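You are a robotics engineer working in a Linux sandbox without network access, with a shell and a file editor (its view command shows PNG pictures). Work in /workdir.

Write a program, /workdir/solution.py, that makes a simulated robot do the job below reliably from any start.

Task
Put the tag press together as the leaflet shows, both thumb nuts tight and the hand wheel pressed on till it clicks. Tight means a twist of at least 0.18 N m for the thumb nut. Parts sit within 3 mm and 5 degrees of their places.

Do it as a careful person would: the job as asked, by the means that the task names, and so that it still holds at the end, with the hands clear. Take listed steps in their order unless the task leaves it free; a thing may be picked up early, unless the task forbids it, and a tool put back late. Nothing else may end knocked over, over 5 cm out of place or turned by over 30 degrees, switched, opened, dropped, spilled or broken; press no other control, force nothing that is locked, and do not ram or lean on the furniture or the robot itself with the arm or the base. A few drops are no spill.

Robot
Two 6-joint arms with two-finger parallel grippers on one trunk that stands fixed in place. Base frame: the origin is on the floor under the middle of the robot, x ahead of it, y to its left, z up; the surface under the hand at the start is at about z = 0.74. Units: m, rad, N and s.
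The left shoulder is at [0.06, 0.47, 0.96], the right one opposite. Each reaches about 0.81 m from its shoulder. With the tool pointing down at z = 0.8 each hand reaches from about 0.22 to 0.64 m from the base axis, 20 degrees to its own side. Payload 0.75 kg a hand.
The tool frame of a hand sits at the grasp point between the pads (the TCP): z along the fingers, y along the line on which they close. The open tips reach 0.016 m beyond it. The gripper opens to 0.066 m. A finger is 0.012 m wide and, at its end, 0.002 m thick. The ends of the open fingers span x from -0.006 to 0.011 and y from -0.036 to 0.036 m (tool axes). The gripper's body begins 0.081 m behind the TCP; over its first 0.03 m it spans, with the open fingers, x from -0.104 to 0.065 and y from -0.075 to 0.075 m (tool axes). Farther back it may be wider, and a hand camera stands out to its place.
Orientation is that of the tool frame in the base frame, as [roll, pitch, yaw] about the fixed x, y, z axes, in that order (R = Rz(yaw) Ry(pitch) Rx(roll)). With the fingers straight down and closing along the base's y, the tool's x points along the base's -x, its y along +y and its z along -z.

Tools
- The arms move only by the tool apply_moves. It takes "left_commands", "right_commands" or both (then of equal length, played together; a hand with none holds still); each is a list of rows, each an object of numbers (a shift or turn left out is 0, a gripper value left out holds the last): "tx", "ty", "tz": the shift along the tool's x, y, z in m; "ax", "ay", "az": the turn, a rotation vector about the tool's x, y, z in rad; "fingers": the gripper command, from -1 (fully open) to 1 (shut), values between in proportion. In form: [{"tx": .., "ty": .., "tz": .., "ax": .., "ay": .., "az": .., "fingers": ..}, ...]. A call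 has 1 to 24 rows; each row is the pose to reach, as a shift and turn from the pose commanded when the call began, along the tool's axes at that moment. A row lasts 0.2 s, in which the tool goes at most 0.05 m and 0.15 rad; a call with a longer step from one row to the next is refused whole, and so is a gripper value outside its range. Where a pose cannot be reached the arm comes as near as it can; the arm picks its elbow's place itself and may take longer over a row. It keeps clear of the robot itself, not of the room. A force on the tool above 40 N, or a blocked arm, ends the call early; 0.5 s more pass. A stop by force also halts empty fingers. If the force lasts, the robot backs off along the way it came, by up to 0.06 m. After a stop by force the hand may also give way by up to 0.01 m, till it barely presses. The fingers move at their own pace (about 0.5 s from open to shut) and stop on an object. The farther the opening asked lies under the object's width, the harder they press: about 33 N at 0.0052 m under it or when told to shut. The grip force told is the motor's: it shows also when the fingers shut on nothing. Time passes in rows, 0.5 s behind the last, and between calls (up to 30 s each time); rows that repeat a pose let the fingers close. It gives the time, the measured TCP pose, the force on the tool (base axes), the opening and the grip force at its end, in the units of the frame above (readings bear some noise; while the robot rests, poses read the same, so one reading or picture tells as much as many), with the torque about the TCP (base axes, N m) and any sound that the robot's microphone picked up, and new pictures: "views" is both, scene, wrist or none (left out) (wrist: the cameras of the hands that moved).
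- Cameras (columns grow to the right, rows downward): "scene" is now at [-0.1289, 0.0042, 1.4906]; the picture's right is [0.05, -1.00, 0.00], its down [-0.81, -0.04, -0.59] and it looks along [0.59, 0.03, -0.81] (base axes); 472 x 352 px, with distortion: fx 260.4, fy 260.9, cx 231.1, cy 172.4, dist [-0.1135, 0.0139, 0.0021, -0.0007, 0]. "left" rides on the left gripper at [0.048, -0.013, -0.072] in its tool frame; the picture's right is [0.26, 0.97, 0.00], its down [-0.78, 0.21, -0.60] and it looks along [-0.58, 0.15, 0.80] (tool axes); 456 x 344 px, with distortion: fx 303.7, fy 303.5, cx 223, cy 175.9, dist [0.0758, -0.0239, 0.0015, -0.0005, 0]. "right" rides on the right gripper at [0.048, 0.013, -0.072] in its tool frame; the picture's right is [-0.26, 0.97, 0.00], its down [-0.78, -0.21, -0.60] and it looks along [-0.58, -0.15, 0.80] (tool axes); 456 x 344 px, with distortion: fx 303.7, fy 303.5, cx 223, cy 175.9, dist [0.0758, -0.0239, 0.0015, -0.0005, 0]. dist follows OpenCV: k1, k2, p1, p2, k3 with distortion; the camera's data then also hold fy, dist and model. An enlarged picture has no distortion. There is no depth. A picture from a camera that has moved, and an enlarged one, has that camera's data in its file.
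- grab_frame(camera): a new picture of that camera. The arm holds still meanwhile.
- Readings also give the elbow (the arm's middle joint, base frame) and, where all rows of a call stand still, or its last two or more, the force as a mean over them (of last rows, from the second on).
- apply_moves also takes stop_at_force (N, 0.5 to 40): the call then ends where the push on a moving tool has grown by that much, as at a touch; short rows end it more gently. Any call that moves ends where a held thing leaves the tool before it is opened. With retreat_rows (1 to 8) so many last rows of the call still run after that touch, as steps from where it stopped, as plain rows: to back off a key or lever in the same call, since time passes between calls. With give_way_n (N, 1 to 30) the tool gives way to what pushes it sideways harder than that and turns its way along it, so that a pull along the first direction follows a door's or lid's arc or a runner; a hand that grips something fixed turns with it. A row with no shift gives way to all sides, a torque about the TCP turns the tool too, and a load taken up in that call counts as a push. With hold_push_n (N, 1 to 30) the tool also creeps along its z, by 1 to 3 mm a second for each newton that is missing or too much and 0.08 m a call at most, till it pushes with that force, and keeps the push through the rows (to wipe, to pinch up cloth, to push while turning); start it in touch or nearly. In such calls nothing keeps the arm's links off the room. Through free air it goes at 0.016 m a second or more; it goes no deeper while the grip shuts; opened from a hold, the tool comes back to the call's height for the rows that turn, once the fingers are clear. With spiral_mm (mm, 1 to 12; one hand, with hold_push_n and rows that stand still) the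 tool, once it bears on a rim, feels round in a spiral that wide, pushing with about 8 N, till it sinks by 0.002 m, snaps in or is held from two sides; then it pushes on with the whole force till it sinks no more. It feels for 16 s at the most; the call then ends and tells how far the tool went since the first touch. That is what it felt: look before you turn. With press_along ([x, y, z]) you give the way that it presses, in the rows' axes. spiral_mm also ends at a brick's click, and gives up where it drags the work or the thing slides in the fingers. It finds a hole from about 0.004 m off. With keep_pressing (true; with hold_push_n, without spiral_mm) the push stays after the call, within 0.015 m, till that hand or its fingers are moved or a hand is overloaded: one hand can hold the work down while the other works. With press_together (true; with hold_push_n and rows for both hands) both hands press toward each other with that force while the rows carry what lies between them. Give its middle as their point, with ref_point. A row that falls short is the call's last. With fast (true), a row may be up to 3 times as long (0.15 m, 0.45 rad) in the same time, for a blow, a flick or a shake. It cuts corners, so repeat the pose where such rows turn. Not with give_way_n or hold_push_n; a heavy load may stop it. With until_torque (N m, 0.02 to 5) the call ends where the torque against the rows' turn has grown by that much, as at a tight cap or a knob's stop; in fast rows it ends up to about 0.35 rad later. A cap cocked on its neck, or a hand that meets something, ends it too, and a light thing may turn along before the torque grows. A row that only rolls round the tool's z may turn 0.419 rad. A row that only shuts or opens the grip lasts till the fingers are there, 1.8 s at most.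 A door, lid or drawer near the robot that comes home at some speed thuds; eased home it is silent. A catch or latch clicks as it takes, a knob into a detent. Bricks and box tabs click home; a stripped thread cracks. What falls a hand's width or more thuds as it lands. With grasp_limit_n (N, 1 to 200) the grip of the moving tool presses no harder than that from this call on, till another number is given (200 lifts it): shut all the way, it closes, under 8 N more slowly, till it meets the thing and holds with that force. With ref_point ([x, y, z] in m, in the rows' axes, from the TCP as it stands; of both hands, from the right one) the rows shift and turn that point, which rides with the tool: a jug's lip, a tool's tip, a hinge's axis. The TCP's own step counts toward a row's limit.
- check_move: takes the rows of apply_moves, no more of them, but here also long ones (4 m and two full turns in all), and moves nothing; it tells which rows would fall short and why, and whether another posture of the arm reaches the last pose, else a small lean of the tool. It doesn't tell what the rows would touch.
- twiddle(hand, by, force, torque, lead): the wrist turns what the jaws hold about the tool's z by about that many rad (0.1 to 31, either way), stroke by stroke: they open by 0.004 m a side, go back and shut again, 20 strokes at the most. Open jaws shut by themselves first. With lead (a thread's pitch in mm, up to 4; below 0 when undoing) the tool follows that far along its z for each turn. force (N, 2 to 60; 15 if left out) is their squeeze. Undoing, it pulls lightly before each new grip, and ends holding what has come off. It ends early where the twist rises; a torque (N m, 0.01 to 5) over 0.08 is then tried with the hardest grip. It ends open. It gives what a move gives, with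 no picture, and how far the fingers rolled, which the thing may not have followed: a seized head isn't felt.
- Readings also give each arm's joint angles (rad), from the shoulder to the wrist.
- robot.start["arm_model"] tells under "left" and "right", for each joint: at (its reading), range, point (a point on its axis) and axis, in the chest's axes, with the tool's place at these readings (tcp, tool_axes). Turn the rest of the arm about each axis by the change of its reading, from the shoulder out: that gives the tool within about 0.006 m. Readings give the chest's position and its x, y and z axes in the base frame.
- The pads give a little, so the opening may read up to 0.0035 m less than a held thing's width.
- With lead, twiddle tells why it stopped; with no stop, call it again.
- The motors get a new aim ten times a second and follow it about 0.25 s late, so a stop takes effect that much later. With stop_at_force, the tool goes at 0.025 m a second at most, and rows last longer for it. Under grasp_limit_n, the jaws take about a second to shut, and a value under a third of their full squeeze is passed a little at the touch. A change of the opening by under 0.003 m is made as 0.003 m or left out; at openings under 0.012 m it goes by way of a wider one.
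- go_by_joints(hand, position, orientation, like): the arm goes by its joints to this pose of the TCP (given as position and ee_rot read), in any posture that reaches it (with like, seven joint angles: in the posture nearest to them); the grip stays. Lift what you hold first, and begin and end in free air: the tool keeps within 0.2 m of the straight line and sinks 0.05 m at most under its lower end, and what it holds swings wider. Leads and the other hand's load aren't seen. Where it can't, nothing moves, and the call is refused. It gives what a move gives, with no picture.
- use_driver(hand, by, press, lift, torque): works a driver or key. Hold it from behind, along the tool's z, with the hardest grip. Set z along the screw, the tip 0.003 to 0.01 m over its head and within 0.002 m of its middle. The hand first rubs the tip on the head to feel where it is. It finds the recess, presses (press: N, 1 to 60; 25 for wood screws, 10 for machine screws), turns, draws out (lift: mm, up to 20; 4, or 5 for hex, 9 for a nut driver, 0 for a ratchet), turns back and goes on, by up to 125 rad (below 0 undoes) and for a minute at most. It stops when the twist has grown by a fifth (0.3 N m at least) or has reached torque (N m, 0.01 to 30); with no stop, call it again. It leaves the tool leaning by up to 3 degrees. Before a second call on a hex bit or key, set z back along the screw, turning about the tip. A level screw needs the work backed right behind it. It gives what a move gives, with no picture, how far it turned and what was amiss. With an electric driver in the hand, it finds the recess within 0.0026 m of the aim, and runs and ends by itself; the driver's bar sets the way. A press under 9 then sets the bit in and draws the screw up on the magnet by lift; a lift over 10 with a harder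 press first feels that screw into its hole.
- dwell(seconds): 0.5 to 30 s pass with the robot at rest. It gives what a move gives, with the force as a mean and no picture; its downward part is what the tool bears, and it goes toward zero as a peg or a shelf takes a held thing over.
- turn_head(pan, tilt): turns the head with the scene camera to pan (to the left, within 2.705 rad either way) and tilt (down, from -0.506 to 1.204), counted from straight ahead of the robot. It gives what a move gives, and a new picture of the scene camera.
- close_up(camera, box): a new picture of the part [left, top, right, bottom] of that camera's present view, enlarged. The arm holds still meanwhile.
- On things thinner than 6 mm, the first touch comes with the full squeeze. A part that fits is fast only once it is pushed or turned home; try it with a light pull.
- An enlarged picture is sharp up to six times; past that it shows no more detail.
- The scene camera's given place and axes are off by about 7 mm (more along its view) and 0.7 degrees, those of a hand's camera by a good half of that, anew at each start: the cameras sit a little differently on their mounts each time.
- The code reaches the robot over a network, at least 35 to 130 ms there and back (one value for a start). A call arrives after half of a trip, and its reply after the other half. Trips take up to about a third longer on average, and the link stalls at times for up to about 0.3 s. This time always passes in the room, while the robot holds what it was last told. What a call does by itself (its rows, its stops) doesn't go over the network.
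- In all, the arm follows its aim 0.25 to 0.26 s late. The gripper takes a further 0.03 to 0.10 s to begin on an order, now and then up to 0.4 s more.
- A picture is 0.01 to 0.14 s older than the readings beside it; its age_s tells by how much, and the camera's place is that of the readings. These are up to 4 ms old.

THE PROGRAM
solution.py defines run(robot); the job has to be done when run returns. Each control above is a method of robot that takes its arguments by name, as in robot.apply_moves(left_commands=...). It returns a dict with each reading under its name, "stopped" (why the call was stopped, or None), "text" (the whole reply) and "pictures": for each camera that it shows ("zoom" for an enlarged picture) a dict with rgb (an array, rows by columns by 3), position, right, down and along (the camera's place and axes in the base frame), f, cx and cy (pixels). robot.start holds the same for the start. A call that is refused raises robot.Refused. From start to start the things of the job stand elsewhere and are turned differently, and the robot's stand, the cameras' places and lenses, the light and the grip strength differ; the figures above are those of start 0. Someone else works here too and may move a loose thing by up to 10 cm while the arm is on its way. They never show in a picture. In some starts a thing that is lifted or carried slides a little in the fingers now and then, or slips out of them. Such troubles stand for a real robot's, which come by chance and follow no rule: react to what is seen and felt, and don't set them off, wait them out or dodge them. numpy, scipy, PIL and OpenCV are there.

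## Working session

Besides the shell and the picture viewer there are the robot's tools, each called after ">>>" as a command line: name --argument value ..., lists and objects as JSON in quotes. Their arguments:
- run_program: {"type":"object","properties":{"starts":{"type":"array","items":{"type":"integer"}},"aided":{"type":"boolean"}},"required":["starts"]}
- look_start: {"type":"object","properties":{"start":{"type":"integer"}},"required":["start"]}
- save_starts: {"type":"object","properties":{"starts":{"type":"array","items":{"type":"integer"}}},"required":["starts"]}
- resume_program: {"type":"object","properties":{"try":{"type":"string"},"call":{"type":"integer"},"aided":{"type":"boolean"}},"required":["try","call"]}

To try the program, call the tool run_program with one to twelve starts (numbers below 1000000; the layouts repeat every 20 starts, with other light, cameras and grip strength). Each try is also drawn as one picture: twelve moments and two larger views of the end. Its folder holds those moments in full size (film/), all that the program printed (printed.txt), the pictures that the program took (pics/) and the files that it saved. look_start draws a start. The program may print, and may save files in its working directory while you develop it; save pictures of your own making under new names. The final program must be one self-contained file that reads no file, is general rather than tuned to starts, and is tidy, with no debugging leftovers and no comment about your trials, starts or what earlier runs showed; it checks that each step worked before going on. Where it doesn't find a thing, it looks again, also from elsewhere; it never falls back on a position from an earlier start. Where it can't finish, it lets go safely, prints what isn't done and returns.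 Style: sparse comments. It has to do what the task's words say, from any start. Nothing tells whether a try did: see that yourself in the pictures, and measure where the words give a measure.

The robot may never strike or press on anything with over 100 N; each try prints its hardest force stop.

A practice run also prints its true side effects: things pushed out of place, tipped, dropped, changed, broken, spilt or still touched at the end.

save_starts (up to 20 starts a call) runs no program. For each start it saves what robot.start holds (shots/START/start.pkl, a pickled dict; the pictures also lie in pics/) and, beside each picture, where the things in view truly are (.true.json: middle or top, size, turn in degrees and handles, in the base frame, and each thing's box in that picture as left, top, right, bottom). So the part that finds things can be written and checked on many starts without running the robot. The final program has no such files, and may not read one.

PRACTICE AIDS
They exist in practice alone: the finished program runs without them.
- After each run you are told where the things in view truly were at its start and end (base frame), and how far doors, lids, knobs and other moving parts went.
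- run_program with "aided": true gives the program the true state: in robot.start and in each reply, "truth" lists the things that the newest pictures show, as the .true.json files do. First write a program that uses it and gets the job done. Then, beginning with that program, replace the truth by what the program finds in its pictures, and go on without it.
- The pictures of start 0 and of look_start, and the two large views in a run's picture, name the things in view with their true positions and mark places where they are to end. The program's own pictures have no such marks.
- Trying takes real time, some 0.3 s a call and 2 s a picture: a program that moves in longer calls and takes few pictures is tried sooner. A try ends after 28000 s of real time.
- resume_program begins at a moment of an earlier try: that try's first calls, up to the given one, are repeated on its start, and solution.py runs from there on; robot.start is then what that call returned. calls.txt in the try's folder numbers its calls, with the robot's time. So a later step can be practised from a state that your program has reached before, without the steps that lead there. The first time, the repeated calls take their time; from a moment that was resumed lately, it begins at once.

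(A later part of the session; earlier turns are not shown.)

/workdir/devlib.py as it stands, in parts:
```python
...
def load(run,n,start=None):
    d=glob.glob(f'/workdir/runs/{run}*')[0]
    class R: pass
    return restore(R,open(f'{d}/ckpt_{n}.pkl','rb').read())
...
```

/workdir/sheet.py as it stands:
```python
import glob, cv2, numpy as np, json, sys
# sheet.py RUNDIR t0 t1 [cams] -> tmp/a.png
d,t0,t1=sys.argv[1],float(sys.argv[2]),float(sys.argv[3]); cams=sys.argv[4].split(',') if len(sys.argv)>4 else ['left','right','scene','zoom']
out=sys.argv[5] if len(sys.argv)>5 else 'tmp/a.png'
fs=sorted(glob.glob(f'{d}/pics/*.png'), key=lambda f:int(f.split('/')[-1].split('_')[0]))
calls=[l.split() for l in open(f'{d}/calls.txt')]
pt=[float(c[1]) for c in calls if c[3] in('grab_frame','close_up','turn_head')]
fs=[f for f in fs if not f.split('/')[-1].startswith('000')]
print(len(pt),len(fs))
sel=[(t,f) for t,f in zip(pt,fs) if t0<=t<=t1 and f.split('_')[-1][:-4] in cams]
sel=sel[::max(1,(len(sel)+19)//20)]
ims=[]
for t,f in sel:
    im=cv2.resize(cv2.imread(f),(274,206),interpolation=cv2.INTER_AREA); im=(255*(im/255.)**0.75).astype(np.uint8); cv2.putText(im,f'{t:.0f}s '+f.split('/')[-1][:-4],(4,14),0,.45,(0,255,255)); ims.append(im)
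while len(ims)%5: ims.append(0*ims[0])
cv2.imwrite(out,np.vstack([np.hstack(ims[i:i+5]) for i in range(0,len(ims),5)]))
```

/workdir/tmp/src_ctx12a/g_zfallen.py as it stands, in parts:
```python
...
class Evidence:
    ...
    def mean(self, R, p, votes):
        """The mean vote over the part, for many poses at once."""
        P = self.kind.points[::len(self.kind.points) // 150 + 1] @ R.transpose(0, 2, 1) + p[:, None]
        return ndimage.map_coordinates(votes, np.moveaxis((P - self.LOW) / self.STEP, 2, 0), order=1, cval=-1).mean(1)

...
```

View /workdir/tmp/a.png

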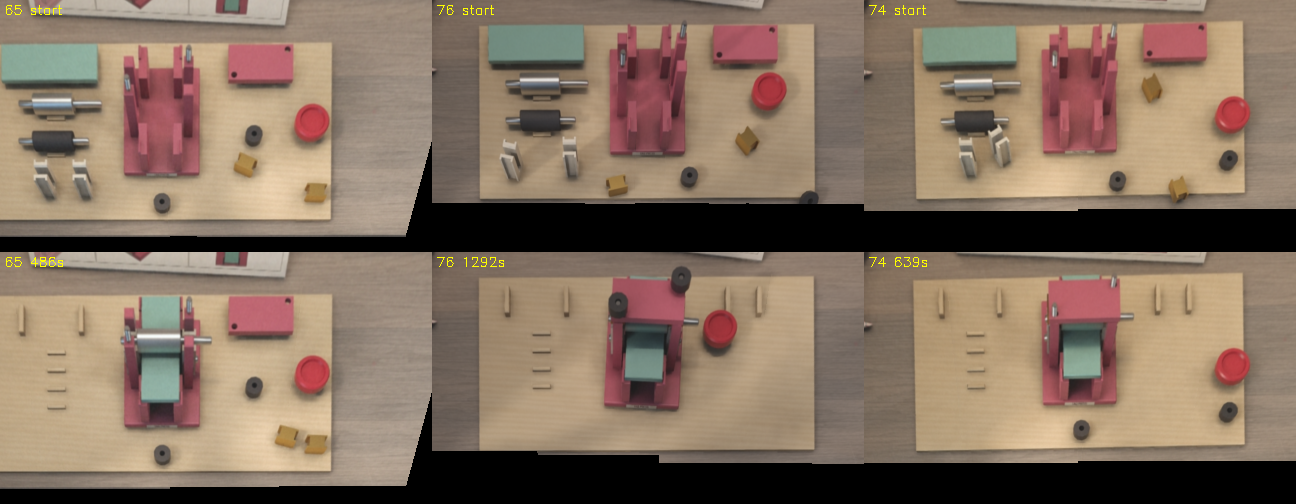

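```bash
cd /workdir && cmp solution.py tmp/final_a.py
```

```text
(no output)
```

>>> run_program --starts '[79,80,81,82,83,86,87,93,97,98]'

```text
start 79: the program ran to its end; ended at 1258 s after 631 calls; force stops 0; side effects: none; picture: runs/057_start79/film.png
truly, at the start (base frame, m): forked bearing middle [0.295, 0.115, 0.772], turned -90.0 degrees; brass pressure block middle [0.268, -0.267, 0.755], turned 26.0 degrees; forked bearing middle [0.297, 0.227, 0.772], turned -50.0 degrees; brass pressure block middle [0.335, -0.176, 0.755], turned -173.0 degrees; black roller middle [0.365, 0.165, 0.76], turned 0.0 degrees; steel roller middle [0.425, 0.154, 0.76], turned 1.0 degrees; press bed plate middle [0.49, 0.172, 0.76], turned 0.0 degrees; press bridge middle [0.488, -0.17, 0.76], turned -90.0 degrees; thumb nut middle [0.264, 0.018, 0.754], turned -127.0 degrees; thumb nut middle [0.281, -0.142, 0.754], turned -104.0 degrees; hand wheel middle [0.466, -0.269, 0.76], turned 180.0 degrees; tag press frame middle [0.4, -0.01, 0.807], turned -90.0 degrees; tag press board middle [0.39, -0.01, 0.748], turned -90.0 degrees; tag press leaflet middle [0.685, -0.023, 0.873], turned -86.0 degrees; tea towel middle [0.593, 0.427, 0.762], its own corners [[0.729, 0.441, 0.741], [0.609, 0.489, 0.741], [0.466, 0.343, 0.741], [0.573, 0.48, 0.77]], 20% lying open
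truly, at the end (base frame, m): forked bearing middle [0.4, -0.052, 0.796], turned 90.0 degrees; brass pressure block middle [0.4, 0.035, 0.835], turned -90.0 degrees; forked bearing middle [0.4, 0.035, 0.796], turned -90.0 degrees; brass pressure block middle [0.4, -0.052, 0.835], turned 90.0 degrees; black roller middle [0.4, -0.01, 0.785], turned 0.0 degrees; steel roller middle [0.4, -0.018, 0.821], turned 0.0 degrees; press bed plate middle [0.399, -0.009, 0.803], turned 90.0 degrees; press bridge middle [0.4, -0.008, 0.85], turned -90.0 degrees; thumb nut middle [0.38, 0.034, 0.862], turned -155.0 degrees; thumb nut middle [0.42, -0.052, 0.862], turned -150.0 degrees; hand wheel middle [0.401, -0.086, 0.821], turned 0.0 degrees; tea towel middle [0.593, 0.427, 0.762], its own corners [[0.729, 0.441, 0.741], [0.609, 0.489, 0.741], [0.466, 0.343, 0.741], [0.573, 0.48, 0.77]], 20% lying open
A thumb nut is tight, at 0.36 N m.
A thumb nut is tight, at 0.46 N m.
The press is assembled.

start 80: the program ran to its end; ended at 1601 s after 792 calls; force stops 0; side effects: none; picture: runs/057_start80/film.png
truly, at the start (base frame, m): forked bearing middle [0.394, 0.287, 0.772], turned 124.0 degrees; brass pressure block middle [0.433, -0.159, 0.755], turned 166.0 degrees; forked bearing middle [0.381, 0.34, 0.772], turned 156.0 degrees; brass pressure block middle [0.523, -0.019, 0.755], turned 99.0 degrees; black roller middle [0.465, 0.265, 0.76], turned 0.0 degrees; steel roller middle [0.525, 0.254, 0.76], turned 1.0 degrees; press bed plate middle [0.59, 0.272, 0.76], turned 0.0 degrees; press bridge middle [0.588, -0.07, 0.76], turned -90.0 degrees; thumb nut middle [0.449, -0.091, 0.754], turned -21.0 degrees; thumb nut middle [0.347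, 0.158, 0.754], turned -158.0 degrees; hand wheel middle [0.533, -0.21, 0.757], turned 148.0 degrees; tag press frame middle [0.5, 0.09, 0.807], turned -90.0 degrees; tag press board middle [0.49, 0.09, 0.748], turned -90.0 degrees
truly, at the end (base frame, m): forked bearing middle [0.495, 0.047, 0.796], turned -92.0 degrees; brass pressure block middle [0.498, 0.133, 0.835], turned -92.0 degrees; forked bearing middle [0.498, 0.133, 0.796], turned 88.0 degrees; brass pressure block middle [0.495, 0.047, 0.835], turned 88.0 degrees; black roller middle [0.497, 0.09, 0.785], turned 178.0 degrees; steel roller middle [0.496, 0.08, 0.821], turned -2.0 degrees; press bed plate middle [0.498, 0.09, 0.803], turned 88.0 degrees; press bridge middle [0.496, 0.091, 0.85], turned -92.0 degrees; thumb nut middle [0.515, 0.046, 0.862], turned 72.0 degrees; thumb nut middle [0.478, 0.134, 0.862], turned 172.0 degrees; hand wheel middle [0.493, 0.013, 0.821], turned 178.0 degrees
Trying again: the bridge slipped out of the fingers
A thumb nut is tight, at 0.48 N m.
A thumb nut is tight, at 0.34 N m.
The press is assembled.

start 81: the program ran to its end; ended at 1642 s after 794 calls; force stops 0; side effects: none; picture: runs/057_start81/film.png
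truly, at the start (base frame, m): forked bearing middle [0.366, 0.05, 0.772], turned 28.0 degrees; brass pressure block middle [0.474, -0.292, 0.755], turned 138.0 degrees; forked bearing middle [0.344, 0.156, 0.772], turned 52.0 degrees; brass pressure block middle [0.384, -0.317, 0.755], turned -168.0 degrees; black roller middle [0.415, 0.115, 0.76], turned 0.0 degrees; steel roller middle [0.475, 0.105, 0.76], turned 1.0 degrees; press bed plate middle [0.54, 0.122, 0.76], turned 0.0 degrees; press bridge middle [0.538, -0.22, 0.76], turned -90.0 degrees; thumb nut middle [0.317, -0.298, 0.754], turned 127.0 degrees; thumb nut middle [0.325, -0.232, 0.754], turned 172.0 degrees; hand wheel middle [0.317, -0.108, 0.76], turned -110.0 degrees; tag press frame middle [0.45, -0.06, 0.807], turned -90.0 degrees; tag press board middle [0.44, -0.06, 0.748], turned -90.0 degrees; tag press leaflet middle [0.702, -0.048, 0.873], turned -90.0 degrees
truly, at the end (base frame, m): forked bearing middle [0.45, -0.101, 0.796], turned -91.0 degrees; forked bearing middle [0.452, -0.015, 0.796], turned -91.0 degrees; brass pressure block middle [0.451, -0.015, 0.835], turned 89.0 degrees; black roller middle [0.451, -0.057, 0.785], turned -1.0 degrees; steel roller middle [0.451, -0.068, 0.821], turned -1.0 degrees; press bed plate middle [0.451, -0.058, 0.803], turned 89.0 degrees; press bridge middle [0.452, -0.058, 0.85], turned -91.0 degrees; thumb nut middle [0.431, -0.015, 0.862], turned -91.0 degrees; thumb nut middle [0.47, -0.102, 0.862], turned 114.0 degrees; hand wheel middle [0.45, -0.135, 0.821], turned 179.0 degrees; tea towel middle [0.643, 0.377, 0.762], its own corners [[0.779, 0.391, 0.741], [0.659, 0.439, 0.741], [0.516, 0.293, 0.741], [0.623, 0.431, 0.77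]], 20% lying open
Trying again: the bridge slipped out of the fingers
Trying again: the bridge is not where it was seen
A thumb nut is tight, at 0.39 N m.
A thumb nut is tight, at 0.37 N m.
The press is assembled.

start 82: the program ran to its end; ended at 1536 s after 787 calls; force stops 0; side effects: none; picture: runs/057_start82/film.png
truly, at the start (base frame, m): forked bearing middle [0.356, 0.051, 0.772], turned 178.0 degrees; brass pressure block middle [0.305, -0.271, 0.755], turned 177.0 degrees; forked bearing middle [0.347, 0.176, 0.772], turned -148.0 degrees; brass pressure block middle [0.33, -0.224, 0.755], turned -72.0 degrees; black roller middle [0.415, 0.115, 0.76], turned 0.0 degrees; steel roller middle [0.475, 0.105, 0.76], turned 1.0 degrees; press bed plate middle [0.54, 0.122, 0.76], turned 0.0 degrees; press bridge middle [0.538, -0.22, 0.76], turned -90.0 degrees; thumb nut middle [0.316, -0.033, 0.754], turned 29.0 degrees; thumb nut middle [0.435, -0.237, 0.754], turned -8.0 degrees; hand wheel middle [0.347, -0.337, 0.76], turned 80.0 degrees; tag press frame middle [0.45, -0.06, 0.807], turned -90.0 degrees; tag press board middle [0.44, -0.06, 0.748], turned -90.0 degrees; tea towel middle [0.643, 0.377, 0.762], its own corners [[0.779, 0.391, 0.741], [0.659, 0.439, 0.741], [0.516, 0.293, 0.741], [0.623, 0.431, 0.77]], 20% lying open; tag press leaflet middle [0.73, -0.064, 0.873], turned -84.0 degrees
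truly, at the end (base frame, m): forked bearing middle [0.447, -0.099, 0.796], turned 87.0 degrees; brass pressure block middle [0.451, -0.013, 0.835], turned -93.0 degrees; forked bearing middle [0.451, -0.013, 0.796], turned 87.0 degrees; brass pressure block middle [0.447, -0.099, 0.835], turned 87.0 degrees; black roller middle [0.449, -0.056, 0.785], turned 177.0 degrees; steel roller middle [0.449, -0.066, 0.821], turned -2.0 degrees; press bed plate middle [0.45, -0.056, 0.803], turned 87.0 degrees; press bridge middle [0.45, -0.055, 0.85], turned 87.0 degrees; thumb nut middle [0.467, -0.1, 0.862], turned -5.0 degrees; thumb nut middle [0.431, -0.012, 0.862], turned 122.0 degrees; hand wheel middle [0.446, -0.133, 0.821], turned 178.0 degrees; tea towel middle [0.643, 0.377, 0.762], its own corners [[0.779, 0.391, 0.741], [0.659, 0.439, 0.741], [0.516, 0.293, 0.741], [0.623, 0.431, 0.77]], 20% lying open
Trying again: the brass block is not where it was seen
A thumb nut is tight, at 0.39 N m.
A thumb nut is tight, at 0.37 N m.
The press is assembled.

start 83: the program ran to its end; ended at 1568 s after 824 calls; force stops 0; side effects: none; picture: runs/057_start83/film.png
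truly, at the start (base frame, m): forked bearing middle [0.395, 0.065, 0.772], turned -90.0 degrees; brass pressure block middle [0.539, -0.345, 0.754], turned 151.0 degrees; forked bearing middle [0.41, 0.157, 0.772], turned 152.0 degrees; brass pressure block middle [0.361, -0.329, 0.755], turned -117.0 degrees; black roller middle [0.465, 0.115, 0.76], turned 0.0 degrees; steel roller middle [0.525, 0.104, 0.76], turned 1.0 degrees; press bed plate middle [0.59, 0.122, 0.76], turned 0.0 degrees; press bridge middle [0.588, -0.22, 0.76], turned -90.0 degrees; thumb nut middle [0.401, -0.23, 0.754], turned 6.0 degrees; thumb nut middle [0.498, -0.231, 0.754], turned -153.0 degrees; hand wheel middle [0.445, -0.362, 0.757], turned 117.0 degrees; tag press frame middle [0.5, -0.06, 0.807], turned -90.0 degrees; tag press board middle [0.49, -0.06, 0.748], turned -90.0 degrees
truly, at the end (base frame, m): forked bearing middle [0.5, -0.103, 0.796], turned -89.0 degrees; brass pressure block middle [0.498, -0.017, 0.835], turned 91.0 degrees; forked bearing middle [0.498, -0.016, 0.796], turned 91.0 degrees; black roller middle [0.499, -0.059, 0.785], turned 1.0 degrees; steel roller middle [0.499, -0.07, 0.821], turned 1.0 degrees; press bed plate middle [0.5, -0.059, 0.803], turned 91.0 degrees; press bridge middle [0.499, -0.06, 0.85], turned -89.0 degrees; thumb nut middle [0.478, -0.017, 0.862], turned 105.0 degrees; thumb nut middle [0.52, -0.102, 0.862], turned 179.0 degrees; hand wheel middle [0.5, -0.137, 0.821], turned -179.0 degrees
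Trying again: the brass block has moved
A thumb nut is tight, at 0.35 N m.
A thumb nut is tight, at 0.34 N m.
The press is assembled.

start 86: the program ran to its end; ended at 3404 s after 1102 calls; force stops 0; side effects: none; picture: runs/057_start86/film.png
truly, at the start (base frame, m): forked bearing middle [0.395, 0.115, 0.772], turned -90.0 degrees; brass pressure block middle [0.363, -0.023, 0.755], turned 87.0 degrees; forked bearing middle [0.382, 0.057, 0.772], turned 178.0 degrees; brass pressure block middle [0.368, -0.24, 0.755], turned -159.0 degrees; black roller middle [0.465, 0.165, 0.76], turned 0.0 degrees; steel roller middle [0.525, 0.155, 0.76], turned 1.0 degrees; press bed plate middle [0.59, 0.172, 0.76], turned 0.0 degrees; press bridge middle [0.588, -0.17, 0.76], turned -90.0 degrees; thumb nut middle [0.533, -0.281, 0.754], turned 18.0 degrees; thumb nut middle [0.459, -0.264, 0.754], turned 29.0 degrees; hand wheel middle [0.506, -0.194, 0.76], turned -16.0 degrees; tag press frame middle [0.5, -0.01, 0.807], turned -90.0 degrees; tag press board middle [0.49, -0.01, 0.748], turned -90.0 degrees
truly, at the end (base frame, m): forked bearing middle [0.501, 0.034, 0.796], turned -90.0 degrees; brass pressure block middle [0.363, -0.023, 0.755], turned 87.0 degrees; forked bearing middle [0.501, -0.053, 0.796], turned 90.0 degrees; brass pressure block middle [0.368, -0.24, 0.755], turned -159.0 degrees; black roller middle [0.501, -0.011, 0.785], turned -180.0 degrees; steel roller middle [0.525, 0.155, 0.76], turned 1.0 degrees; press bed plate middle [0.59, 0.172, 0.76], turned 0.0 degrees; press bridge middle [0.588, -0.17, 0.76], turned -90.0 degrees; thumb nut middle [0.533, -0.281, 0.754], turned 18.0 degrees;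 thumb nut middle [0.459, -0.264, 0.754], turned 29.0 degrees; hand wheel middle [0.506, -0.194, 0.76], turned -16.0 degrees
Trying again: the bed plate is not where it was seen
Trying again: the bed plate is not where it was seen
Trying again: the bed plate is not where it was seen
Trying again: no bed plate is in sight
Trying again: no bed plate is in sight
Trying again: no bed plate is in sight
Trying again: no bed plate is in sight
Trying again: no bed plate is in sight
Trying again: no bed plate is in sight
Trying again: no bed plate is in sight
Trying again: no bed plate is in sight
Trying again: no bed plate is in sight
Trying again: no bed plate is in sight
Not finished: a bed plate is not in its place, and the steps after it are not done.

start 87: the program ran to its end; ended at 1766 s after 920 calls; force stops 0; side effects: none; picture: runs/057_start87/film.png
truly, at the start (base frame, m): forked bearing middle [0.383, 0.186, 0.772], turned -117.0 degrees; brass pressure block middle [0.527, -0.255, 0.752], turned 48.0 degrees; forked bearing middle [0.395, 0.225, 0.772], turned -90.0 degrees; brass pressure block middle [0.346, -0.019, 0.755], turned -89.0 degrees; black roller middle [0.465, 0.215, 0.76], turned -1.0 degrees; steel roller middle [0.525, 0.204, 0.76], turned 1.0 degrees; press bed plate middle [0.59, 0.222, 0.76], turned 0.0 degrees; press bridge middle [0.588, -0.12, 0.76], turned -90.0 degrees; thumb nut middle [0.37, 0.04, 0.754], turned 66.0 degrees; thumb nut middle [0.59, -0.21, 0.754], turned -89.0 degrees; hand wheel middle [0.446, -0.199, 0.76], turned 58.0 degrees; tag press frame middle [0.5, 0.04, 0.807], turned -90.0 degrees; tag press board middle [0.49, 0.04, 0.748], turned -90.0 degrees; tag press leaflet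 middle [0.771, 0.016, 0.873], turned -93.0 degrees
truly, at the end (base frame, m): forked bearing middle [0.497, -0.001, 0.796], turned 91.0 degrees; brass pressure block middle [0.496, -0.002, 0.835], turned 91.0 degrees; forked bearing middle [0.496, 0.085, 0.796], turned 91.0 degrees; brass pressure block middle [0.496, 0.084, 0.835], turned -89.0 degrees; black roller middle [0.497, 0.042, 0.785], turned 1.0 degrees; steel roller middle [0.496, 0.031, 0.821], turned 1.0 degrees; press bed plate middle [0.495, 0.042, 0.803], turned 91.0 degrees; press bridge middle [0.496, 0.042, 0.85], turned -89.0 degrees; thumb nut middle [0.476, 0.085, 0.862], turned 61.0 degrees; thumb nut middle [0.516, -0.001, 0.862], turned -47.0 degrees; hand wheel middle [0.497, -0.036, 0.821], turned -179.0 degrees
Trying again: the brass block is not where it was seen
A thumb nut is tight, at 0.35 N m.
A thumb nut is tight, at 0.37 N m.
The press is assembled.

start 93: the program ran to its end; ended at 1586 s after 769 calls; force stops 0; side effects: none; picture: runs/057_start93/film.png
truly, at the start (base frame, m): forked bearing middle [0.366, 0.052, 0.772], turned 101.0 degrees; brass pressure block middle [0.443, -0.177, 0.755], turned 152.0 degrees; forked bearing middle [0.349, 0.172, 0.772], turned 159.0 degrees; brass pressure block middle [0.274, -0.31, 0.75], turned 0.0 degrees; black roller middle [0.415, 0.115, 0.76], turned -1.0 degrees; steel roller middle [0.475, 0.104, 0.76], turned 1.0 degrees; press bed plate middle [0.54, 0.122, 0.76], turned 0.0 degrees; press bridge middle [0.538, -0.22, 0.76], turned -90.0 degrees; thumb nut middle [0.342, -0.288, 0.754], turned 103.0 degrees; thumb nut middle [0.507, -0.309, 0.754], turned -83.0 degrees; hand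 wheel middle [0.308, -0.073, 0.76], turned 92.0 degrees; tag press frame middle [0.45, -0.06, 0.807], turned -90.0 degrees; tag press board middle [0.44, -0.06, 0.748], turned -90.0 degrees; tea towel middle [0.643, 0.377, 0.762], its own corners [[0.779, 0.391, 0.741], [0.659, 0.439, 0.741], [0.516, 0.293, 0.741], [0.623, 0.43, 0.77]], 20% lying open; tag press leaflet middle [0.737, -0.045, 0.873], turned -84.0 degrees
truly, at the end (base frame, m): forked bearing middle [0.45, -0.018, 0.796], turned 90.0 degrees; brass pressure block middle [0.45, -0.018, 0.835], turned 90.0 degrees; black roller middle [0.45, -0.061, 0.785], turned 0.0 degrees; steel roller middle [0.45, -0.071, 0.821], turned 0.0 degrees; press bed plate middle [0.451, -0.061, 0.803], turned 90.0 degrees; press bridge middle [0.45, -0.062, 0.85], turned 89.0 degrees; thumb nut middle [0.43, -0.018, 0.862], turned -12.0 degrees; thumb nut middle [0.47, -0.104, 0.862], turned -120.0 degrees; hand wheel middle [0.45, -0.138, 0.821], turned -180.0 degrees; tea towel middle [0.643, 0.377, 0.762], its own corners [[0.779, 0.391, 0.741], [0.659, 0.439, 0.741], [0.516, 0.293, 0.741], [0.623, 0.43, 0.77]], 20% lying open
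Trying again: the brass block slipped out of the fingers
Trying again: the brass block had to be drawn clear first
Trying again: the bridge slipped out of the fingers
A thumb nut is tight, at 0.40 N m.
A thumb nut is tight, at 0.37 N m.
The press is assembled.

start 97: the program ran to its end; ended at 2519 s after 1197 calls; force stops 0; side effects: none; picture: runs/057_start97/film.png
truly, at the start (base frame, m): forked bearing middle [0.402, 0.039, 0.772], turned 81.0 degrees; brass pressure block middle [0.375, -0.063, 0.755], turned 110.0 degrees; forked bearing middle [0.407, 0.111, 0.772], turned 96.0 degrees; brass pressure block middle [0.402, -0.296, 0.755], turned 26.0 degrees; black roller middle [0.465, 0.115, 0.76], turned 0.0 degrees; steel roller middle [0.525, 0.104, 0.76], turned 1.0 degrees; press bed plate middle [0.59, 0.122, 0.76], turned 0.0 degrees; press bridge middle [0.588, -0.22, 0.76], turned -90.0 degrees; thumb nut middle [0.465, -0.243, 0.754], turned -8.0 degrees; thumb nut middle [0.336, -0.211, 0.751], turned 92.0 degrees; hand wheel middle [0.519, -0.337, 0.76], turned -49.0 degrees; tag press frame middle [0.5, -0.06, 0.807], turned -90.0 degrees; tag press board middle [0.49, -0.06, 0.748], turned -90.0 degrees
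truly, at the end (base frame, m): forked bearing middle [0.508, -0.015, 0.796], turned 90.0 degrees; brass pressure block middle [0.507, -0.015, 0.835], turned 90.0 degrees; forked bearing middle [0.508, -0.102, 0.796], turned -90.0 degrees; brass pressure block middle [0.507, -0.102, 0.835], turned -90.0 degrees; black roller middle [0.508, -0.058, 0.785], turned 0.0 degrees; steel roller middle [0.508, -0.068, 0.821], turned 172.0 degrees; press bed plate middle [0.509, -0.058, 0.803], turned 90.0 degrees; press bridge middle [0.507, -0.059, 0.85], turned -90.0 degrees; thumb nut middle [0.527, -0.102, 0.862], turned 107.0 degrees; thumb nut middle [0.487, -0.016, 0.862], turned -140.0 degrees; hand wheel middle [0.507, -0.136, 0.821], turned 0.0 degrees
Trying again: the bed plate sits badly in the fingers
Trying again: the fingers missed the bed plate
Trying again: the fingers missed the bed plate
Trying again: the fingers missed the bed plate
Trying again: the bed plate has moved
Trying again: the fingers missed the bridge
Trying again: the fingers missed the bridge
Trying again: the fingers missed the bridge
A thumb nut is tight, at 0.33 N m.
A thumb nut is tight, at 0.33 N m.
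The press is assembled.

start 98: the program ran to its end; ended at 1599 s after 855 calls; force stops 0; side effects: none; picture: runs/057_start98/film.png
truly, at the start (base frame, m): forked bearing middle [0.399, 0.052, 0.772], turned 8.0 degrees; brass pressure block middle [0.435, -0.38, 0.749], turned -168.0 degrees; forked bearing middle [0.406, 0.187, 0.772], turned -98.0 degrees; brass pressure block middle [0.363, -0.113, 0.755], turned -4.0 degrees; black roller middle [0.465, 0.115, 0.76], turned -1.0 degrees; steel roller middle [0.525, 0.104, 0.76], turned 1.0 degrees; press bed plate middle [0.59, 0.122, 0.76], turned 0.0 degrees; press bridge middle [0.588, -0.22, 0.76], turned -90.0 degrees; thumb nut middle [0.369, -0.23, 0.754], turned 52.0 degrees; thumb nut middle [0.425, -0.257, 0.754], turned -106.0 degrees; hand wheel middle [0.559, -0.339, 0.76], turned 27.0 degrees; tag press frame middle [0.5, -0.06, 0.807], turned -90.0 degrees; tag press board middle [0.49, -0.06, 0.748], turned -90.0 degrees
truly, at the end (base frame, m): forked bearing middle [0.499, -0.101, 0.796], turned -90.0 degrees; brass pressure block middle [0.499, -0.015, 0.835], turned 90.0 degrees; forked bearing middle [0.499, -0.015, 0.796], turned 90.0 degrees; brass pressure block middle [0.499, -0.101, 0.835], turned -90.0 degrees; black roller middle [0.499, -0.058, 0.785], turned 0.0 degrees; steel roller middle [0.499, -0.068, 0.821], turned 0.0 degrees; press bed plate middle [0.499, -0.058, 0.803], turned 90.0 degrees; press bridge middle [0.5, -0.057, 0.85], turned -90.0 degrees; thumb nut middle [0.479, -0.015, 0.862], turned -15.0 degrees; thumb nut middle [0.519, -0.101, 0.862], turned 27.0 degrees; hand wheel middle [0.499, -0.135, 0.821], turned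 -180.0 degrees
A thumb nut is tight, at 0.33 N m.
A thumb nut is tight, at 0.39 N m.
The press is assembled.
```

```bash
cd /workdir; python3 sheet.py runs/057_start86 270 420 left,right,zoom tmp/a.png; sed -n '/^BED = /,/^NUT = /p' src/d_zkinds.py; sed -n '/def locate/,/def check_hold/p' src/h_bench.py src/j_steps.py | grep -v '#dev$' | head -80
```

```text
511 511
BED = Kind(
    'bed plate', plate_shape(78, 29, GREENISH), TEAL, HALF_TURN, [UPRIGHT],
    grips([((x, 0, 6), (-x - 35) / 30) for x in (-35, -45, -55)] + [((x, 0, 6), 2) for x in (0, -20, -67)],
          EY, -EZ, 58, TILTS),
    seats=[pose((0, 0, REST + 4))], rims=[48, 23, 3], length=EX, stand=plinth(55, 28, 10), lift=10)
STEEL_ROLLER = Kind(
    'steel roller', roller_shape(78), STEEL, turns(EY, 36), [UPRIGHT],
    grips(ROLLER_GRIPS, EX, -EZ, 28, range(-55, 56, 5)),
    seats=[pose((0, 0, REST + 22))], rims=[30, 15, 6], axis=EY, length=EY, stand=RAILS)
BLOCK = Kind(
    'brass block', Shape(slider_solids(9.5, 9.5), pitch=1), BRASS, HALF_TURN, ANY_FACE,
    grips([((0, 0, 4), 0), ((0, 0, 8), 0.3), ((0, 0, 10.5), 0.8), ((-7, 0, 9), 0.8)], EY, -EZ, 20.4, TILTS)
    + grips([((6, 0, -2), 1)], EY, -EX, 20.4, range(-20, 71, 10))
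    + grips([((0, 3, 3.5), 1), ((0, 3, -3.5), 1)], EX, -EY, 32, range(-55, 56, 10)),
    seats=[pose((0, 43 * j, REST + 22 + SHAFT + 9.5)) for j in SIDES], rims=[20.5, 9])
BRIDGE = Kind(
    'bridge', plate_shape(28, 52, PURPLISH, [STUD, -STUD]), PINK, HALF_TURN, [UPRIGHT, ON_SIDE, UPSIDE_DOWN],
    grips([((0, y, z), -y / 40 + z / 10) for y in (0, -12, -24) for z in (2, 7)] + [((0, y, 7), 2) for y in (-36, -46)],
          EX, -EZ, 56, TILTS)
    + grips([((0, y, -7), 1) for y in (-20, -38)], EX, EZ, 56, range(-60, 61, 10)),
    seats=[pose((0, 0, POST_TOP + 4))], rims=[STUD_TOP - POST_TOP], stand=plinth(27, 45, 10), lift=10)
NUT = Kind(
    def locate(self, arm, part, known=False):
        """Finds a loose part exactly, in a picture from the hand."""
        kind, view = part.kind, arm.look()
        self.sight(arm, view, 240)
        shot, cam = self.shot(arm, view, self.things(part)), arm.camera()
        pixel = view.project(apply(inv(cam), part.T[:3, 3]))
        prior = spread((12, 12, 3), (5, 5, 12))
        fit = search(shot, kind.shape, [part.T], 36, prior, blur=3)[0]
        guesses = [] if known else self.lying_poses(kind, view, cam, pixel, 15 if kind.radius < 40 else 5)
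        others = search(shot, kind.shape, guesses, 36, prior, keep=12, blur=3) if guesses else []
        if others := [f for f in others if f.count > 0.5 * fit.count and not self.clashes(kind, f.T, part)]:
            other = others[0]
            other.T = kind.nearest(other.T, part.T)
            alike = np.linalg.norm(offset(other.T, part.T)[3:]) < 60 * DEG
            fit = other if other.score > fit.score + (0 if alike else 0.1) else fit
        if flat := self.lying_flat(kind, fit.T) + self.lying_flat(kind, part.T):
            lying = search(shot, kind.shape, flat, 24, spread((5, 5, 0.8), (0.5, 0.5, 5)))[0]
            fit = lying if lying.score > 0.85 * fit.score else fit
        if kind in (BLOCK, BRIDGE) and not known:
            ways = [refine([shot], kind.shape, fit.T @ U, spread(0.5, 0.5), reaches=(2, 2))
                    for U in (UPRIGHT, UPSIDE_DOWN)]
            fit = max(ways, key=lambda way: way.score + 0.025 * way.T[2, 2])
        if fit.score < 0.33 * FAINT.get(kind, 1) or fit.count < 40:
            self.mistaken.append((kind, part.T[:3, 3]))
            raise Trouble(f'the {kind.name} is not where it was seen')
        part.T = self.settled(kind, fit.T, cam)

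    def check_hold(self, arm, view):
```

View /workdir/tmp/a.png

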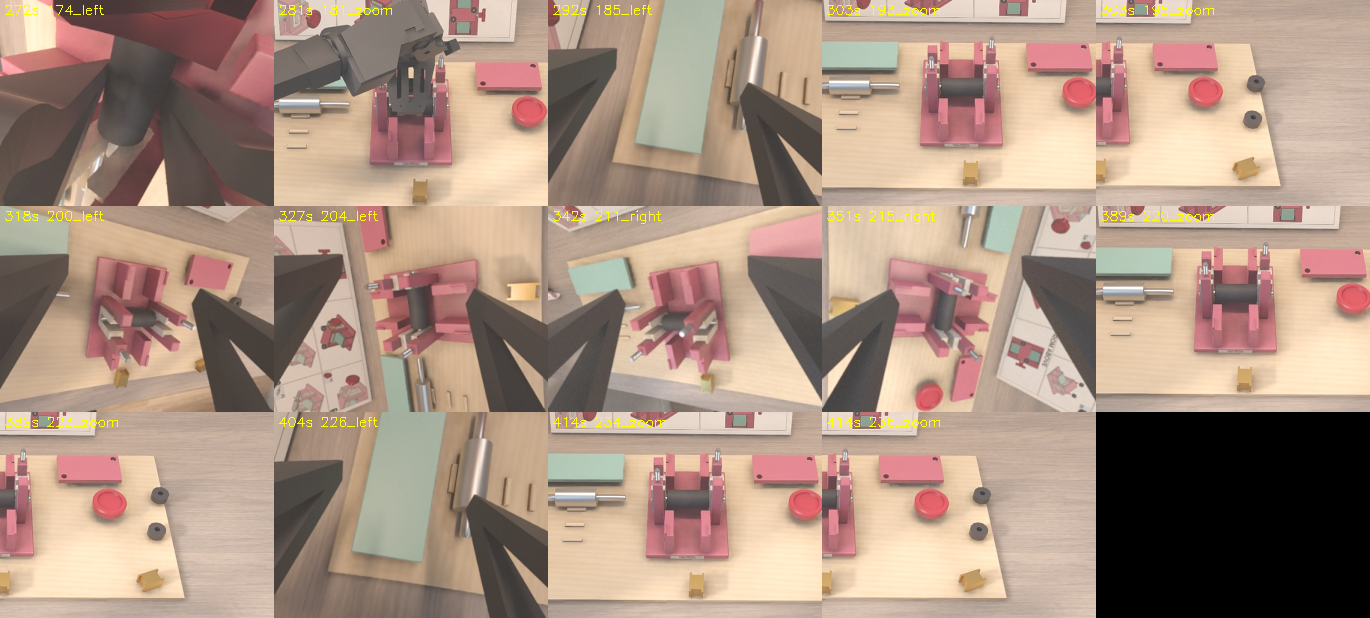

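```bash
cd /workdir && grep -n "GREENISH\|PURPLISH\|paint" src/*.py | cut -c1-190; python3 - <<'E'
import glob, cv2, numpy as np
def tone(f):
    rgb=cv2.imread(f)[...,::-1].astype(np.float32); l=np.log(cv2.GaussianBlur(rgb,(0,0),.7)+12); r,g,b=np.moveaxis(l,2,0)
    return np.dstack([(r+g+b)/3,1.2*(r-g),1.2*(g-b)])
for f,pts in (('185_left',[(220,120),(200,220),(240,40),(300,260),(150,300)]),('226_left',[(220,120),(200,220),(240,40),(300,260),(150,320)])):
    t=tone(f'runs/057_start86/pics/{f}.png')
    for x,y in pts: print(f,(x,y),t[y-4:y+5,x-4:x+5].mean((0,1)).round(3))
E
cat src/g_scene.py | grep -v '#dev$' | head -230
```

```text
src/a_geom.py:140:    def __init__(self, solids, rings=(), pitch=2.0, paint=None):
src/a_geom.py:141:        self.solids, self.pitch, self.paint = solids, pitch, paint
src/c_fit.py:24:def painted(shot, P, tint):
src/c_fit.py:61:    if shape.paint:
src/c_fit.py:62:        score *= min(painted(shots[0], apply(T, shape.paint[0]), shape.paint[1]) + 0.05, 1) ** 3
src/d_shapes.py:62:    return Shape([box((-x, x), (-y, y), (-4, 4))], rings, paint=(within, tint))
src/d_zkinds.py:82:GREENISH, PURPLISH = (0, -12, 0), (0, 7, -7)
src/d_zkinds.py:95:    'bed plate', plate_shape(78, 29, GREENISH), TEAL, HALF_TURN, [UPRIGHT],
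src/d_zkinds.py:110:    'bridge', plate_shape(28, 52, PURPLISH, [STUD, -STUD]), PINK, HALF_TURN, [UPRIGHT, ON_SIDE, UPSIDE_DOWN],
185_left (220, 120) [ 5.162 -0.053  0.153]
185_left (200, 220) [ 5.165 -0.044  0.161]
185_left (240, 40) [ 5.13 -0.08  0.15]
185_left (300, 260) [5.025 0.248 0.284]
185_left (150, 300) [4.641 0.223 0.154]
226_left (220, 120) [ 5.097 -0.059  0.156]
226_left (200, 220) [ 5.094 -0.049  0.159]
226_left (240, 40) [ 5.066 -0.076  0.149]
226_left (300, 260) [4.952 0.252 0.288]
226_left (150, 320) [4.577 0.215 0.151]


# ---------------------------------------------------------------- finding things with the scene camera

class Scene:
    """Where everything is. The frame's axes serve as the world's: the board's top is at height 0."""
    NEAR = (-20, 0), (-20, 200), (-20, -220)
    FAR = (-230, 230), (-230, -230), (0, 480), (0, -480)

    def __init__(self, robot):
        self.robot, self.parts, self.stands, self.mistaken = robot, [], [], []
        self.wide = self.camera = self.board_tone = None
        self.press, self.board = FRAME, WORLD

    def things(self, *skip):
        return [(FRAME, WORLD)] + [(p.kind.shape, p.T) for p in self.parts if p not in skip]

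    def seated(self):
        return [p for p in self.parts if p.seat is not None]

    def loose(self):
        """The parts that don't belong to the landmark."""
        return [(p.kind.shape, p.T) for p in self.parts if p.seat is None or p.kind in (NUT, WHEEL)]

    def spare(self, kind):
        return [p for p in self.parts if p.kind is kind and p.seat is None]

    def update_press(self):
        """The frame and the parts in it, as one landmark."""
        inside = [s.moved(p.T) for p in self.seated() if p.kind not in (NUT, WHEEL) for s in p.kind.shape.solids]
        self.press = Shape(FRAME.solids + inside, pitch=2.5)

    def beyond_board(self, P):
        """How far points lie outside the board's edges, along x and along y."""
        return np.abs(P[..., :2] - apply(self.board, (*BOARD_MIDDLE, 0))[:2]) - BOARD_HALF

    def support(self, xy):
        """The height of the top that a thing would lie on there."""
        column = np.c_[np.tile(xy[:2], (112, 1)), np.arange(112) + 0.5]
        solid = self.press.holds(column)
        if solid.any():
            return column[solid, 2].max() + 0.5
        return 0.0 if self.beyond_board(xy).max() < 0 else -BOARD_THICKNESS

    def clashes(self, kind, T, *skip):
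        """Whether a part at this pose would be stuck in another thing."""
        core = apply(T, 0.8 * kind.points[::5])
        return any(shape.holds(apply(inv(U), core)).mean() > 0.08 for shape, U in self.things(*skip))

    def close_up(self, pixel, zoom):
        size = np.array([self.wide.w, self.wide.h])
        half = size / zoom / 2
        middle = np.clip(pixel, half, size - half)
        box = [int(v) for v in np.r_[middle - half, middle + half]]
        return View(self.robot.close_up(camera='scene', box=box)['pictures']['zoom'])

    def close_up_of(self, point, zoom=4):
        return self.close_up(self.wide.project(apply(inv(self.camera), point)), zoom)

    def find_frame(self):
        """Places the scene camera by the frame. Returns the pose of the robot's base."""
        for pan, tilt in ((0, 0.95), (0.5, 0.9), (-0.5, 0.9), (0, 0.7)):
            self.wide = wide = View(self.robot.turn_head(pan=pan, tilt=tilt)['pictures']['scene'])
            tone = wide.tone - np.median(wide.tone, (0, 1))
            pink = cv2.blur(((tone[..., 1] > 0.3) & (tone[..., 2] < 0)).astype(np.float32), (21, 21))
            for row, col in peaks(pink, 3, 21):
                view = self.close_up(np.array([col, row]), 4)
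                middle = on_level(wide, wide.told, (col, row), TABLE_HEIGHT + 40)
                guesses = [pose((*middle[:2], TABLE_HEIGHT + BOARD_THICKNESS), rot(EZ * yaw * DEG))
                           for yaw in range(-40, 41, 5)]
                fit = search((view, view.told, []), FRAME, guesses, 40, spread((30, 30, 8), (0.8, 0.8, 10)))[0]
                if fit.score > 0.43:
                    level = pose((*fit.T[:2, 3], TABLE_HEIGHT + BOARD_THICKNESS), rot(EZ * yaw_of(fit.T)))
                    self.camera = inv(fit.T) @ view.told
                    bare = view.cover(BOARD, inv(self.camera)) & ~view.cover(FRAME, inv(self.camera))
                    self.board_tone = np.median(view.tone[bare], 0)
                    return inv(level)
        raise Trouble('the press frame was not found')

    def foreground(self, shot):
        """The colours as against the board's, and the pixels that show nothing known."""
        view, cam, hiding = shot
        back, rim = inv(cam), np.ones((7, 7), np.uint8)
        grown = lambda shape, T: cv2.dilate(view.cover(shape, back @ T).astype(np.uint8), rim) > 0
        board, known = view.cover(BOARD, back @ self.board), np.zeros((view.h, view.w), bool)
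        for shape, T, _ in hiding:
            known |= grown(shape, T)
        bare = board & ~known & ~grown(FRAME, WORLD)
        tone = view.tone - (np.median(view.tone[bare], 0) if hiding and bare.any() else self.board_tone)
        table = np.median(tone[~board & ~known], 0) if (~board & ~known).any() else np.zeros(3)
        known |= grown(BOARD, self.board) & (np.linalg.norm(tone / (0.3, 0.06, 0.06), axis=2) < 1)
        off_board = cv2.erode(board.astype(np.uint8), rim) == 0
        known |= off_board & (np.linalg.norm((tone - table) / (0.17, 0.07, 0.07), axis=2) < 1)
        for shape, T, colour in [(FRAME, WORLD, PINK)] + [(p.kind.shape, p.T, p.kind.colour) for p in self.parts]:
            known |= grown(shape, T) & (likeness(tone, colour) > 0.02)
        return tone, ~known & view.cover(WORK_AREA, back @ self.board)

    def lying_poses(self, kind, view, cam, pixel, step):
        """The poses in which a part seen at this pixel may lie."""
        guesses = [T for T in kind.near_seats()
                   if np.linalg.norm(on_level(view, cam, pixel, T[2, 3]) - T[:3, 3]) < kind.radius]
        for lie in kind.lies:
            turned = [turn(EZ, yaw) @ lie for yaw in kind.yaws(lie, step)]
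            for level in LEVELS:
                spot = on_level(view, cam, pixel, level + lie[2, 3])
                around = spot[:2] + [(0, 0), (8, 8), (-8, 8), (8, -8), (-8, -8)]
                if any(abs(self.support(xy) - level) < 2 for xy in around):
                    guesses += [pose((*spot[:2], level or kind.lift)) @ T for T in turned]
            spot = on_level(view, cam, pixel, lie[2, 3] - 2)
            beyond = self.beyond_board(spot)
            for k in np.nonzero(beyond > -kind.radius)[0]:
                if lie is kind.lies[0] and beyond.max() < kind.radius < 40:
                    axis = np.cross(EZ, np.eye(3)[k] * np.sign(spot[k]))
                    guesses += [pose(spot, rot(axis * tilt * DEG) @ T[:3, :3]) for T in turned for tilt in (20, 40)]
        return guesses

    def settled(self, kind, T, cam):
        """The pose, slid along the line of sight till the part no longer sinks into the board or the table."""
        for distance in range(20):
            U = pose(distance * unit((cam - T)[:3, 3])) @ T
            P = apply(inv(self.board) @ U, kind.points)
            if min(BOARD.depth(P).min(), P[:, 2].min() + BOARD_THICKNESS) > -1.2:
                return U
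        return T

    @staticmethod
    def lying_flat(kind, T):
        """The pose laid flat on the nearest top, as a list that is empty if it is far from that."""
        flat, angle = kind.levelled(T)
        level = min(LEVELS + (kind.lift,), key=lambda z: abs(T[2, 3] - flat[2, 3] - z))
        return [raised(flat, level)] if angle < 7 * DEG and abs(T[2, 3] - flat[2, 3] - level) < 3.5 else []

    def credit(self, kind, T):
        """Less for each time that such a part seemed to lie there, and didn't."""
        return 0.7 ** sum(other is kind and np.linalg.norm(place - T[:3, 3]) < 12 for other, place in self.mistaken)

    def candidates(self, kind, shot, tone, free):
        view, cam, hiding = shot
        match, back = likeness(tone, kind.colour), inv(cam)
        scale = view.f[0] / np.linalg.norm(on_level(view, cam, (view.w / 2, view.h / 2), 0) - cam[:3, 3])
        size = int(min(kind.radius, 40) * 1.3 * scale) | 1
        near, far = (cv2.GaussianBlur((match * free).astype(np.float32), (0, 0), size / k) for k in (3, 1))
        blurred = near - 1.5 * far
        found = []
        for row, col in peaks(blurred, 4 + len(kind.seats), size):
            if blurred[row, col] < 0.05:
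                break
            guesses = self.lying_poses(kind, view, cam, (col, row), 15 if kind.radius < 40 else 6)
            others = hiding + [(s, T, 0.5) for s, T in self.things()]
            for fit in search((view, cam, others), kind.shape, guesses or [WORLD], int(kind.radius / 2 + 6),
                              spread((15, 15, 1.5), (4, 4, 15)), keep=8):
                covered = view.cover(kind.shape, back @ fit.T)
                whole = view.inside(view.project(apply(back @ fit.T, kind.shape.points))).mean()
                around = (cv2.dilate(covered.astype(np.uint8), np.ones((13, 13), np.uint8)) > 0) & ~covered
                if covered.any():
                    fit.score *= whole * np.sqrt(min(1, (match * (0.3 + 0.7 * free))[covered].mean() / 0.55))
                    fit.score *= (1 - (match * free)[around].mean()) * (0.95 + 0.05 * fit.T[2, 2]) / FAINT.get(kind, 1)
                    fit.T = self.settled(kind, fit.T, cam)
                    fit.score *= self.credit(kind, fit.T)
                    found.append(fit)
        return found

    def recognise(self, shots, kinds):
        """Adds the missing parts of these kinds that the pictures show."""
        seen = [(shot, *self.foreground(shot)) for shot in shots]
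        for kind in kinds:
            fits = [fit for args in seen for fit in self.candidates(kind, *args)] if self.missing(kind) else []
            for fit in sorted(fits, key=lambda f: -f.score):
                if self.clashes(kind, fit.T):
                    continue
                if fit.score < 0.3 or not self.missing(kind):
                    break
                self.parts.append(Part(kind, fit.T))
                for (view, cam, _), _, free in seen:
                    free &= ~view.cover(kind.shape, inv(cam) @ fit.T)

    def survey(self, known=()):
        """Looks with the scene camera for every part that is not yet in its seat, but for the known ones."""
        shots = []
        for spots in (self.NEAR, self.FAR):
            shots += [(self.close_up_of((*spot, 20)), self.camera, []) for spot in spots]
            self.parts = self.seated() + list(known)
            self.recognise(shots, (BED, BRIDGE, WHEEL, BLOCK, BLACK_ROLLER, NUT, BEARING, STEEL_ROLLER))
            if not any(self.missing(kind) for kind in KINDS):
                break
        self.stands = self.stands or [(p.kind.stand, pose((*p.T[:2, 3], 0), rot(EZ * yaw_of(p.T))))
                                      for p in self.parts if p.kind.stand]

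    def missing(self, kind):
        return len(kind.seats) - sum(p.kind is kind for p in self.parts)
```

```bash
cd /workdir && cat > t_cast.py <<'E'
import glob, cv2, numpy as np, json, re, pickle
def tone(f):
    rgb=cv2.imread(f)[...,::-1].astype(np.float32); l=np.log(cv2.GaussianBlur(rgb,(0,0),1.5)+12); r,g,b=np.moveaxis(l,2,0)
    return np.dstack([(r+g+b)/3,1.2*(r-g),1.2*(g-b)])
def frame(s):
    for f in glob.glob(f'shots/{s%20}/**/*scene*.true.json',recursive=True):
        d=json.load(open(f)); d=d if isinstance(d,list) else d.get('things',d)
        for t in d:
            if 'frame' in t['name']: return np.array(t.get('middle') or t.get('centre'))[:2]
out=[]
for d in sorted(glob.glob('runs/0[45][35-9]_start*'))+sorted(glob.glob('runs/033_*')):
    s=int(d.split('start')[1])
    if not glob.glob(d+'/pics/2??_*.png'): continue
    F=frame(s); fs=sorted(glob.glob(f'{d}/pics/*.png'), key=lambda f:int(f.split('/')[-1].split('_')[0]))
    for cam in ('left','right'):
        got={k:[] for k in ('board','bed','bridge')}
        for f in [f for f in fs if cam in f and int(f.split('/')[-1].split('_')[0])<420][1:]:
            n=int(f.split('/')[-1].split('_')[0]); c=json.load(open(f[:-4]+'.json')); t=None
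            for k,pts in (('board',[(x,y,0) for x in (-120,-60,0) for y in (-200,-110,100)]),('bed',[(90+x,182+y,18) for x in (-8,8) for y in (-40,0,40)]),('bridge',[(88+x,-160+y,18) for x in (-8,8) for y in (-20,0,20)])):
                P=np.array(pts)/1000+[*F,.746]-c['position']; z=P@c['along']; u=P@c['right']/z*c['f']+c['cx']; v=P@c['down']/z*c['f']+c['cy']
                ok=(z>.03)&(u>5)&(u<450)&(v>5)&(v<338)
                if ok.sum()<3: continue
                t=tone(f) if t is None else t
                x=t[v[ok].astype(int),u[ok].astype(int)]; x=x[x[:,0]>4.3]
                if len(x)>=3: got[k].append(np.median(x,0))
        if not got['board']: continue
        b=np.median(got['board'],0); B=np.array(got['bed']).reshape(-1,3); G=np.array(got['bridge']).reshape(-1,3)
        B=B[B[:,1]<b[1]-.17]; G=G[(G[:,1]-G[:,2])>b[1]-b[2]+.15]
        out.append((s,cam,b,np.array(got['board']),B,G))
pickle.dump(out,open('tmp/cast.pkl','wb'))
E
python3 t_cast.py && python3 - <<'E'
import pickle,numpy as np
np.set_printoptions(precision=2,suppress=True,linewidth=170)
o=pickle.load(open('/workdir/tmp/cast.pkl','rb')); print(len(o))
q=lambda x:np.percentile(x,[0,5,25,50,75,95,100])
print('board rg',q([e[2][1] for e in o])); print('board gb',q([e[2][2] for e in o])); print('board rg-gb',q([e[2][1]-e[2][2] for e in o]))
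print('bed rg abs',q([np.median(e[4][:,1]) for e in o if len(e[4])])); print('bed rg rel',q([np.median(e[4][:,1])-e[2][1] for e in o if len(e[4])]))
print('bed rg rel all',q(np.concatenate([e[4][:,1]-e[2][1] for e in o])))
p=lambda x:x[...,1]-x[...,2]
print('bridge abs',q([np.median(p(e[5])) for e in o if len(e[5])])); print('bridge rel',q([np.median(p(e[5]))-p(e[2]) for e in o if len(e[5])]))
print('bridge rel all',q(np.concatenate([p(e[5])-p(e[2]) for e in o])))
print('board scatter rg',np.percentile(np.concatenate([e[3][:,1]-e[2][1] for e in o]),[2,10,50,90,98]),'p',np.percentile(np.concatenate([p(e[3])-p(e[2]) for e in o]),[2,10,50,90,98]))
print('first3 rg',q([np.median(e[3][:3,1])-e[2][1] for e in o]),'p',q([np.median(p(e[3][:3]))-p(e[2]) for e in o]))
E
sed -n '/    def calibrate(self, arm)/,/def find_fingers/p' src/h_bench.py | grep -v '#dev$'; grep -n "View(" src/*.py | grep -v "#dev$" | cut -c1-150; grep -n "tone" src/g_zfallen.py src/h_bench.py src/j_steps.py | cut -c1-170
```

```text
120
board rg [0.05 0.08 0.11 0.13 0.15 0.19 0.24]
board gb [0.1  0.13 0.16 0.18 0.2  0.24 0.27]
board rg-gb [-0.12 -0.09 -0.07 -0.05 -0.03 -0.    0.04]
bed rg abs [-0.32 -0.28 -0.24 -0.21 -0.18 -0.12 -0.11]
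bed rg rel [-0.4  -0.38 -0.37 -0.35 -0.33 -0.29 -0.21]
bed rg rel all [-0.42 -0.38 -0.37 -0.36 -0.34 -0.27 -0.17]
bridge abs [0.29 0.52 0.65 0.76 0.8  0.84 0.87]
bridge rel [0.33 0.57 0.68 0.82 0.86 0.88 0.9 ]
bridge rel all [0.17 0.48 0.68 0.82 0.86 0.89 0.95]
board scatter rg [-0.07 -0.02  0.    0.02  0.27] p [-0.04 -0.02 -0.    0.07  0.51]
first3 rg [-0.02 -0.01 -0.   -0.    0.    0.01  0.01] p [-0.07 -0.03 -0.01 -0.    0.    0.01  0.03]
    def calibrate(self, arm):
        """Looks at the frame from several sides, to learn where the hand and its camera truly are."""
        stances = self.stances(arm, (0, 0, 55))
        chosen = np.linspace(0, len(stances) - 1, 5).round().astype(int) if stances else []
        views = []
        for k, index in enumerate(list(chosen) + list(range(1, len(stances), 3))):
            arm.set_opening((FULL_OPENING, 44, 24)[k % 3])
            self.travel(arm, stances[index])
            views.append((arm.look(), finger_tips(arm.width)))
            if self.sight(arm, views[-1][0]) and len(arm.sightings) >= 5:
                break
        if len(arm.sightings) < 3:
            arm.sightings = []
            raise Trouble(f'the {arm.name} hand could not see the frame')
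        arm.mount = pose(-self.find_fingers(arm, views)) @ arm.told_mount

    @staticmethod
    def find_fingers(arm, views):
src/f_arm.py:32:        self.lens = View(start['pictures'][name])
src/f_arm.py:259:        return View(self.robot.grab_frame(camera=self.name)['pictures'][self.name])
src/g_scene.py:55:        return View(self.robot.close_up(camera='scene', box=box)['pictures']['zoom'])
src/g_scene.py:63:            self.wide = wide = View(self.robot.turn_head(pan=pan, tilt=tilt)['pictures']['scene'])
src/g_zfallen.py:21:    def votes_of(self, shot, tone, free):
src/g_zfallen.py:24:        match = likeness(tone, self.kind.colour) ** 0.25
```

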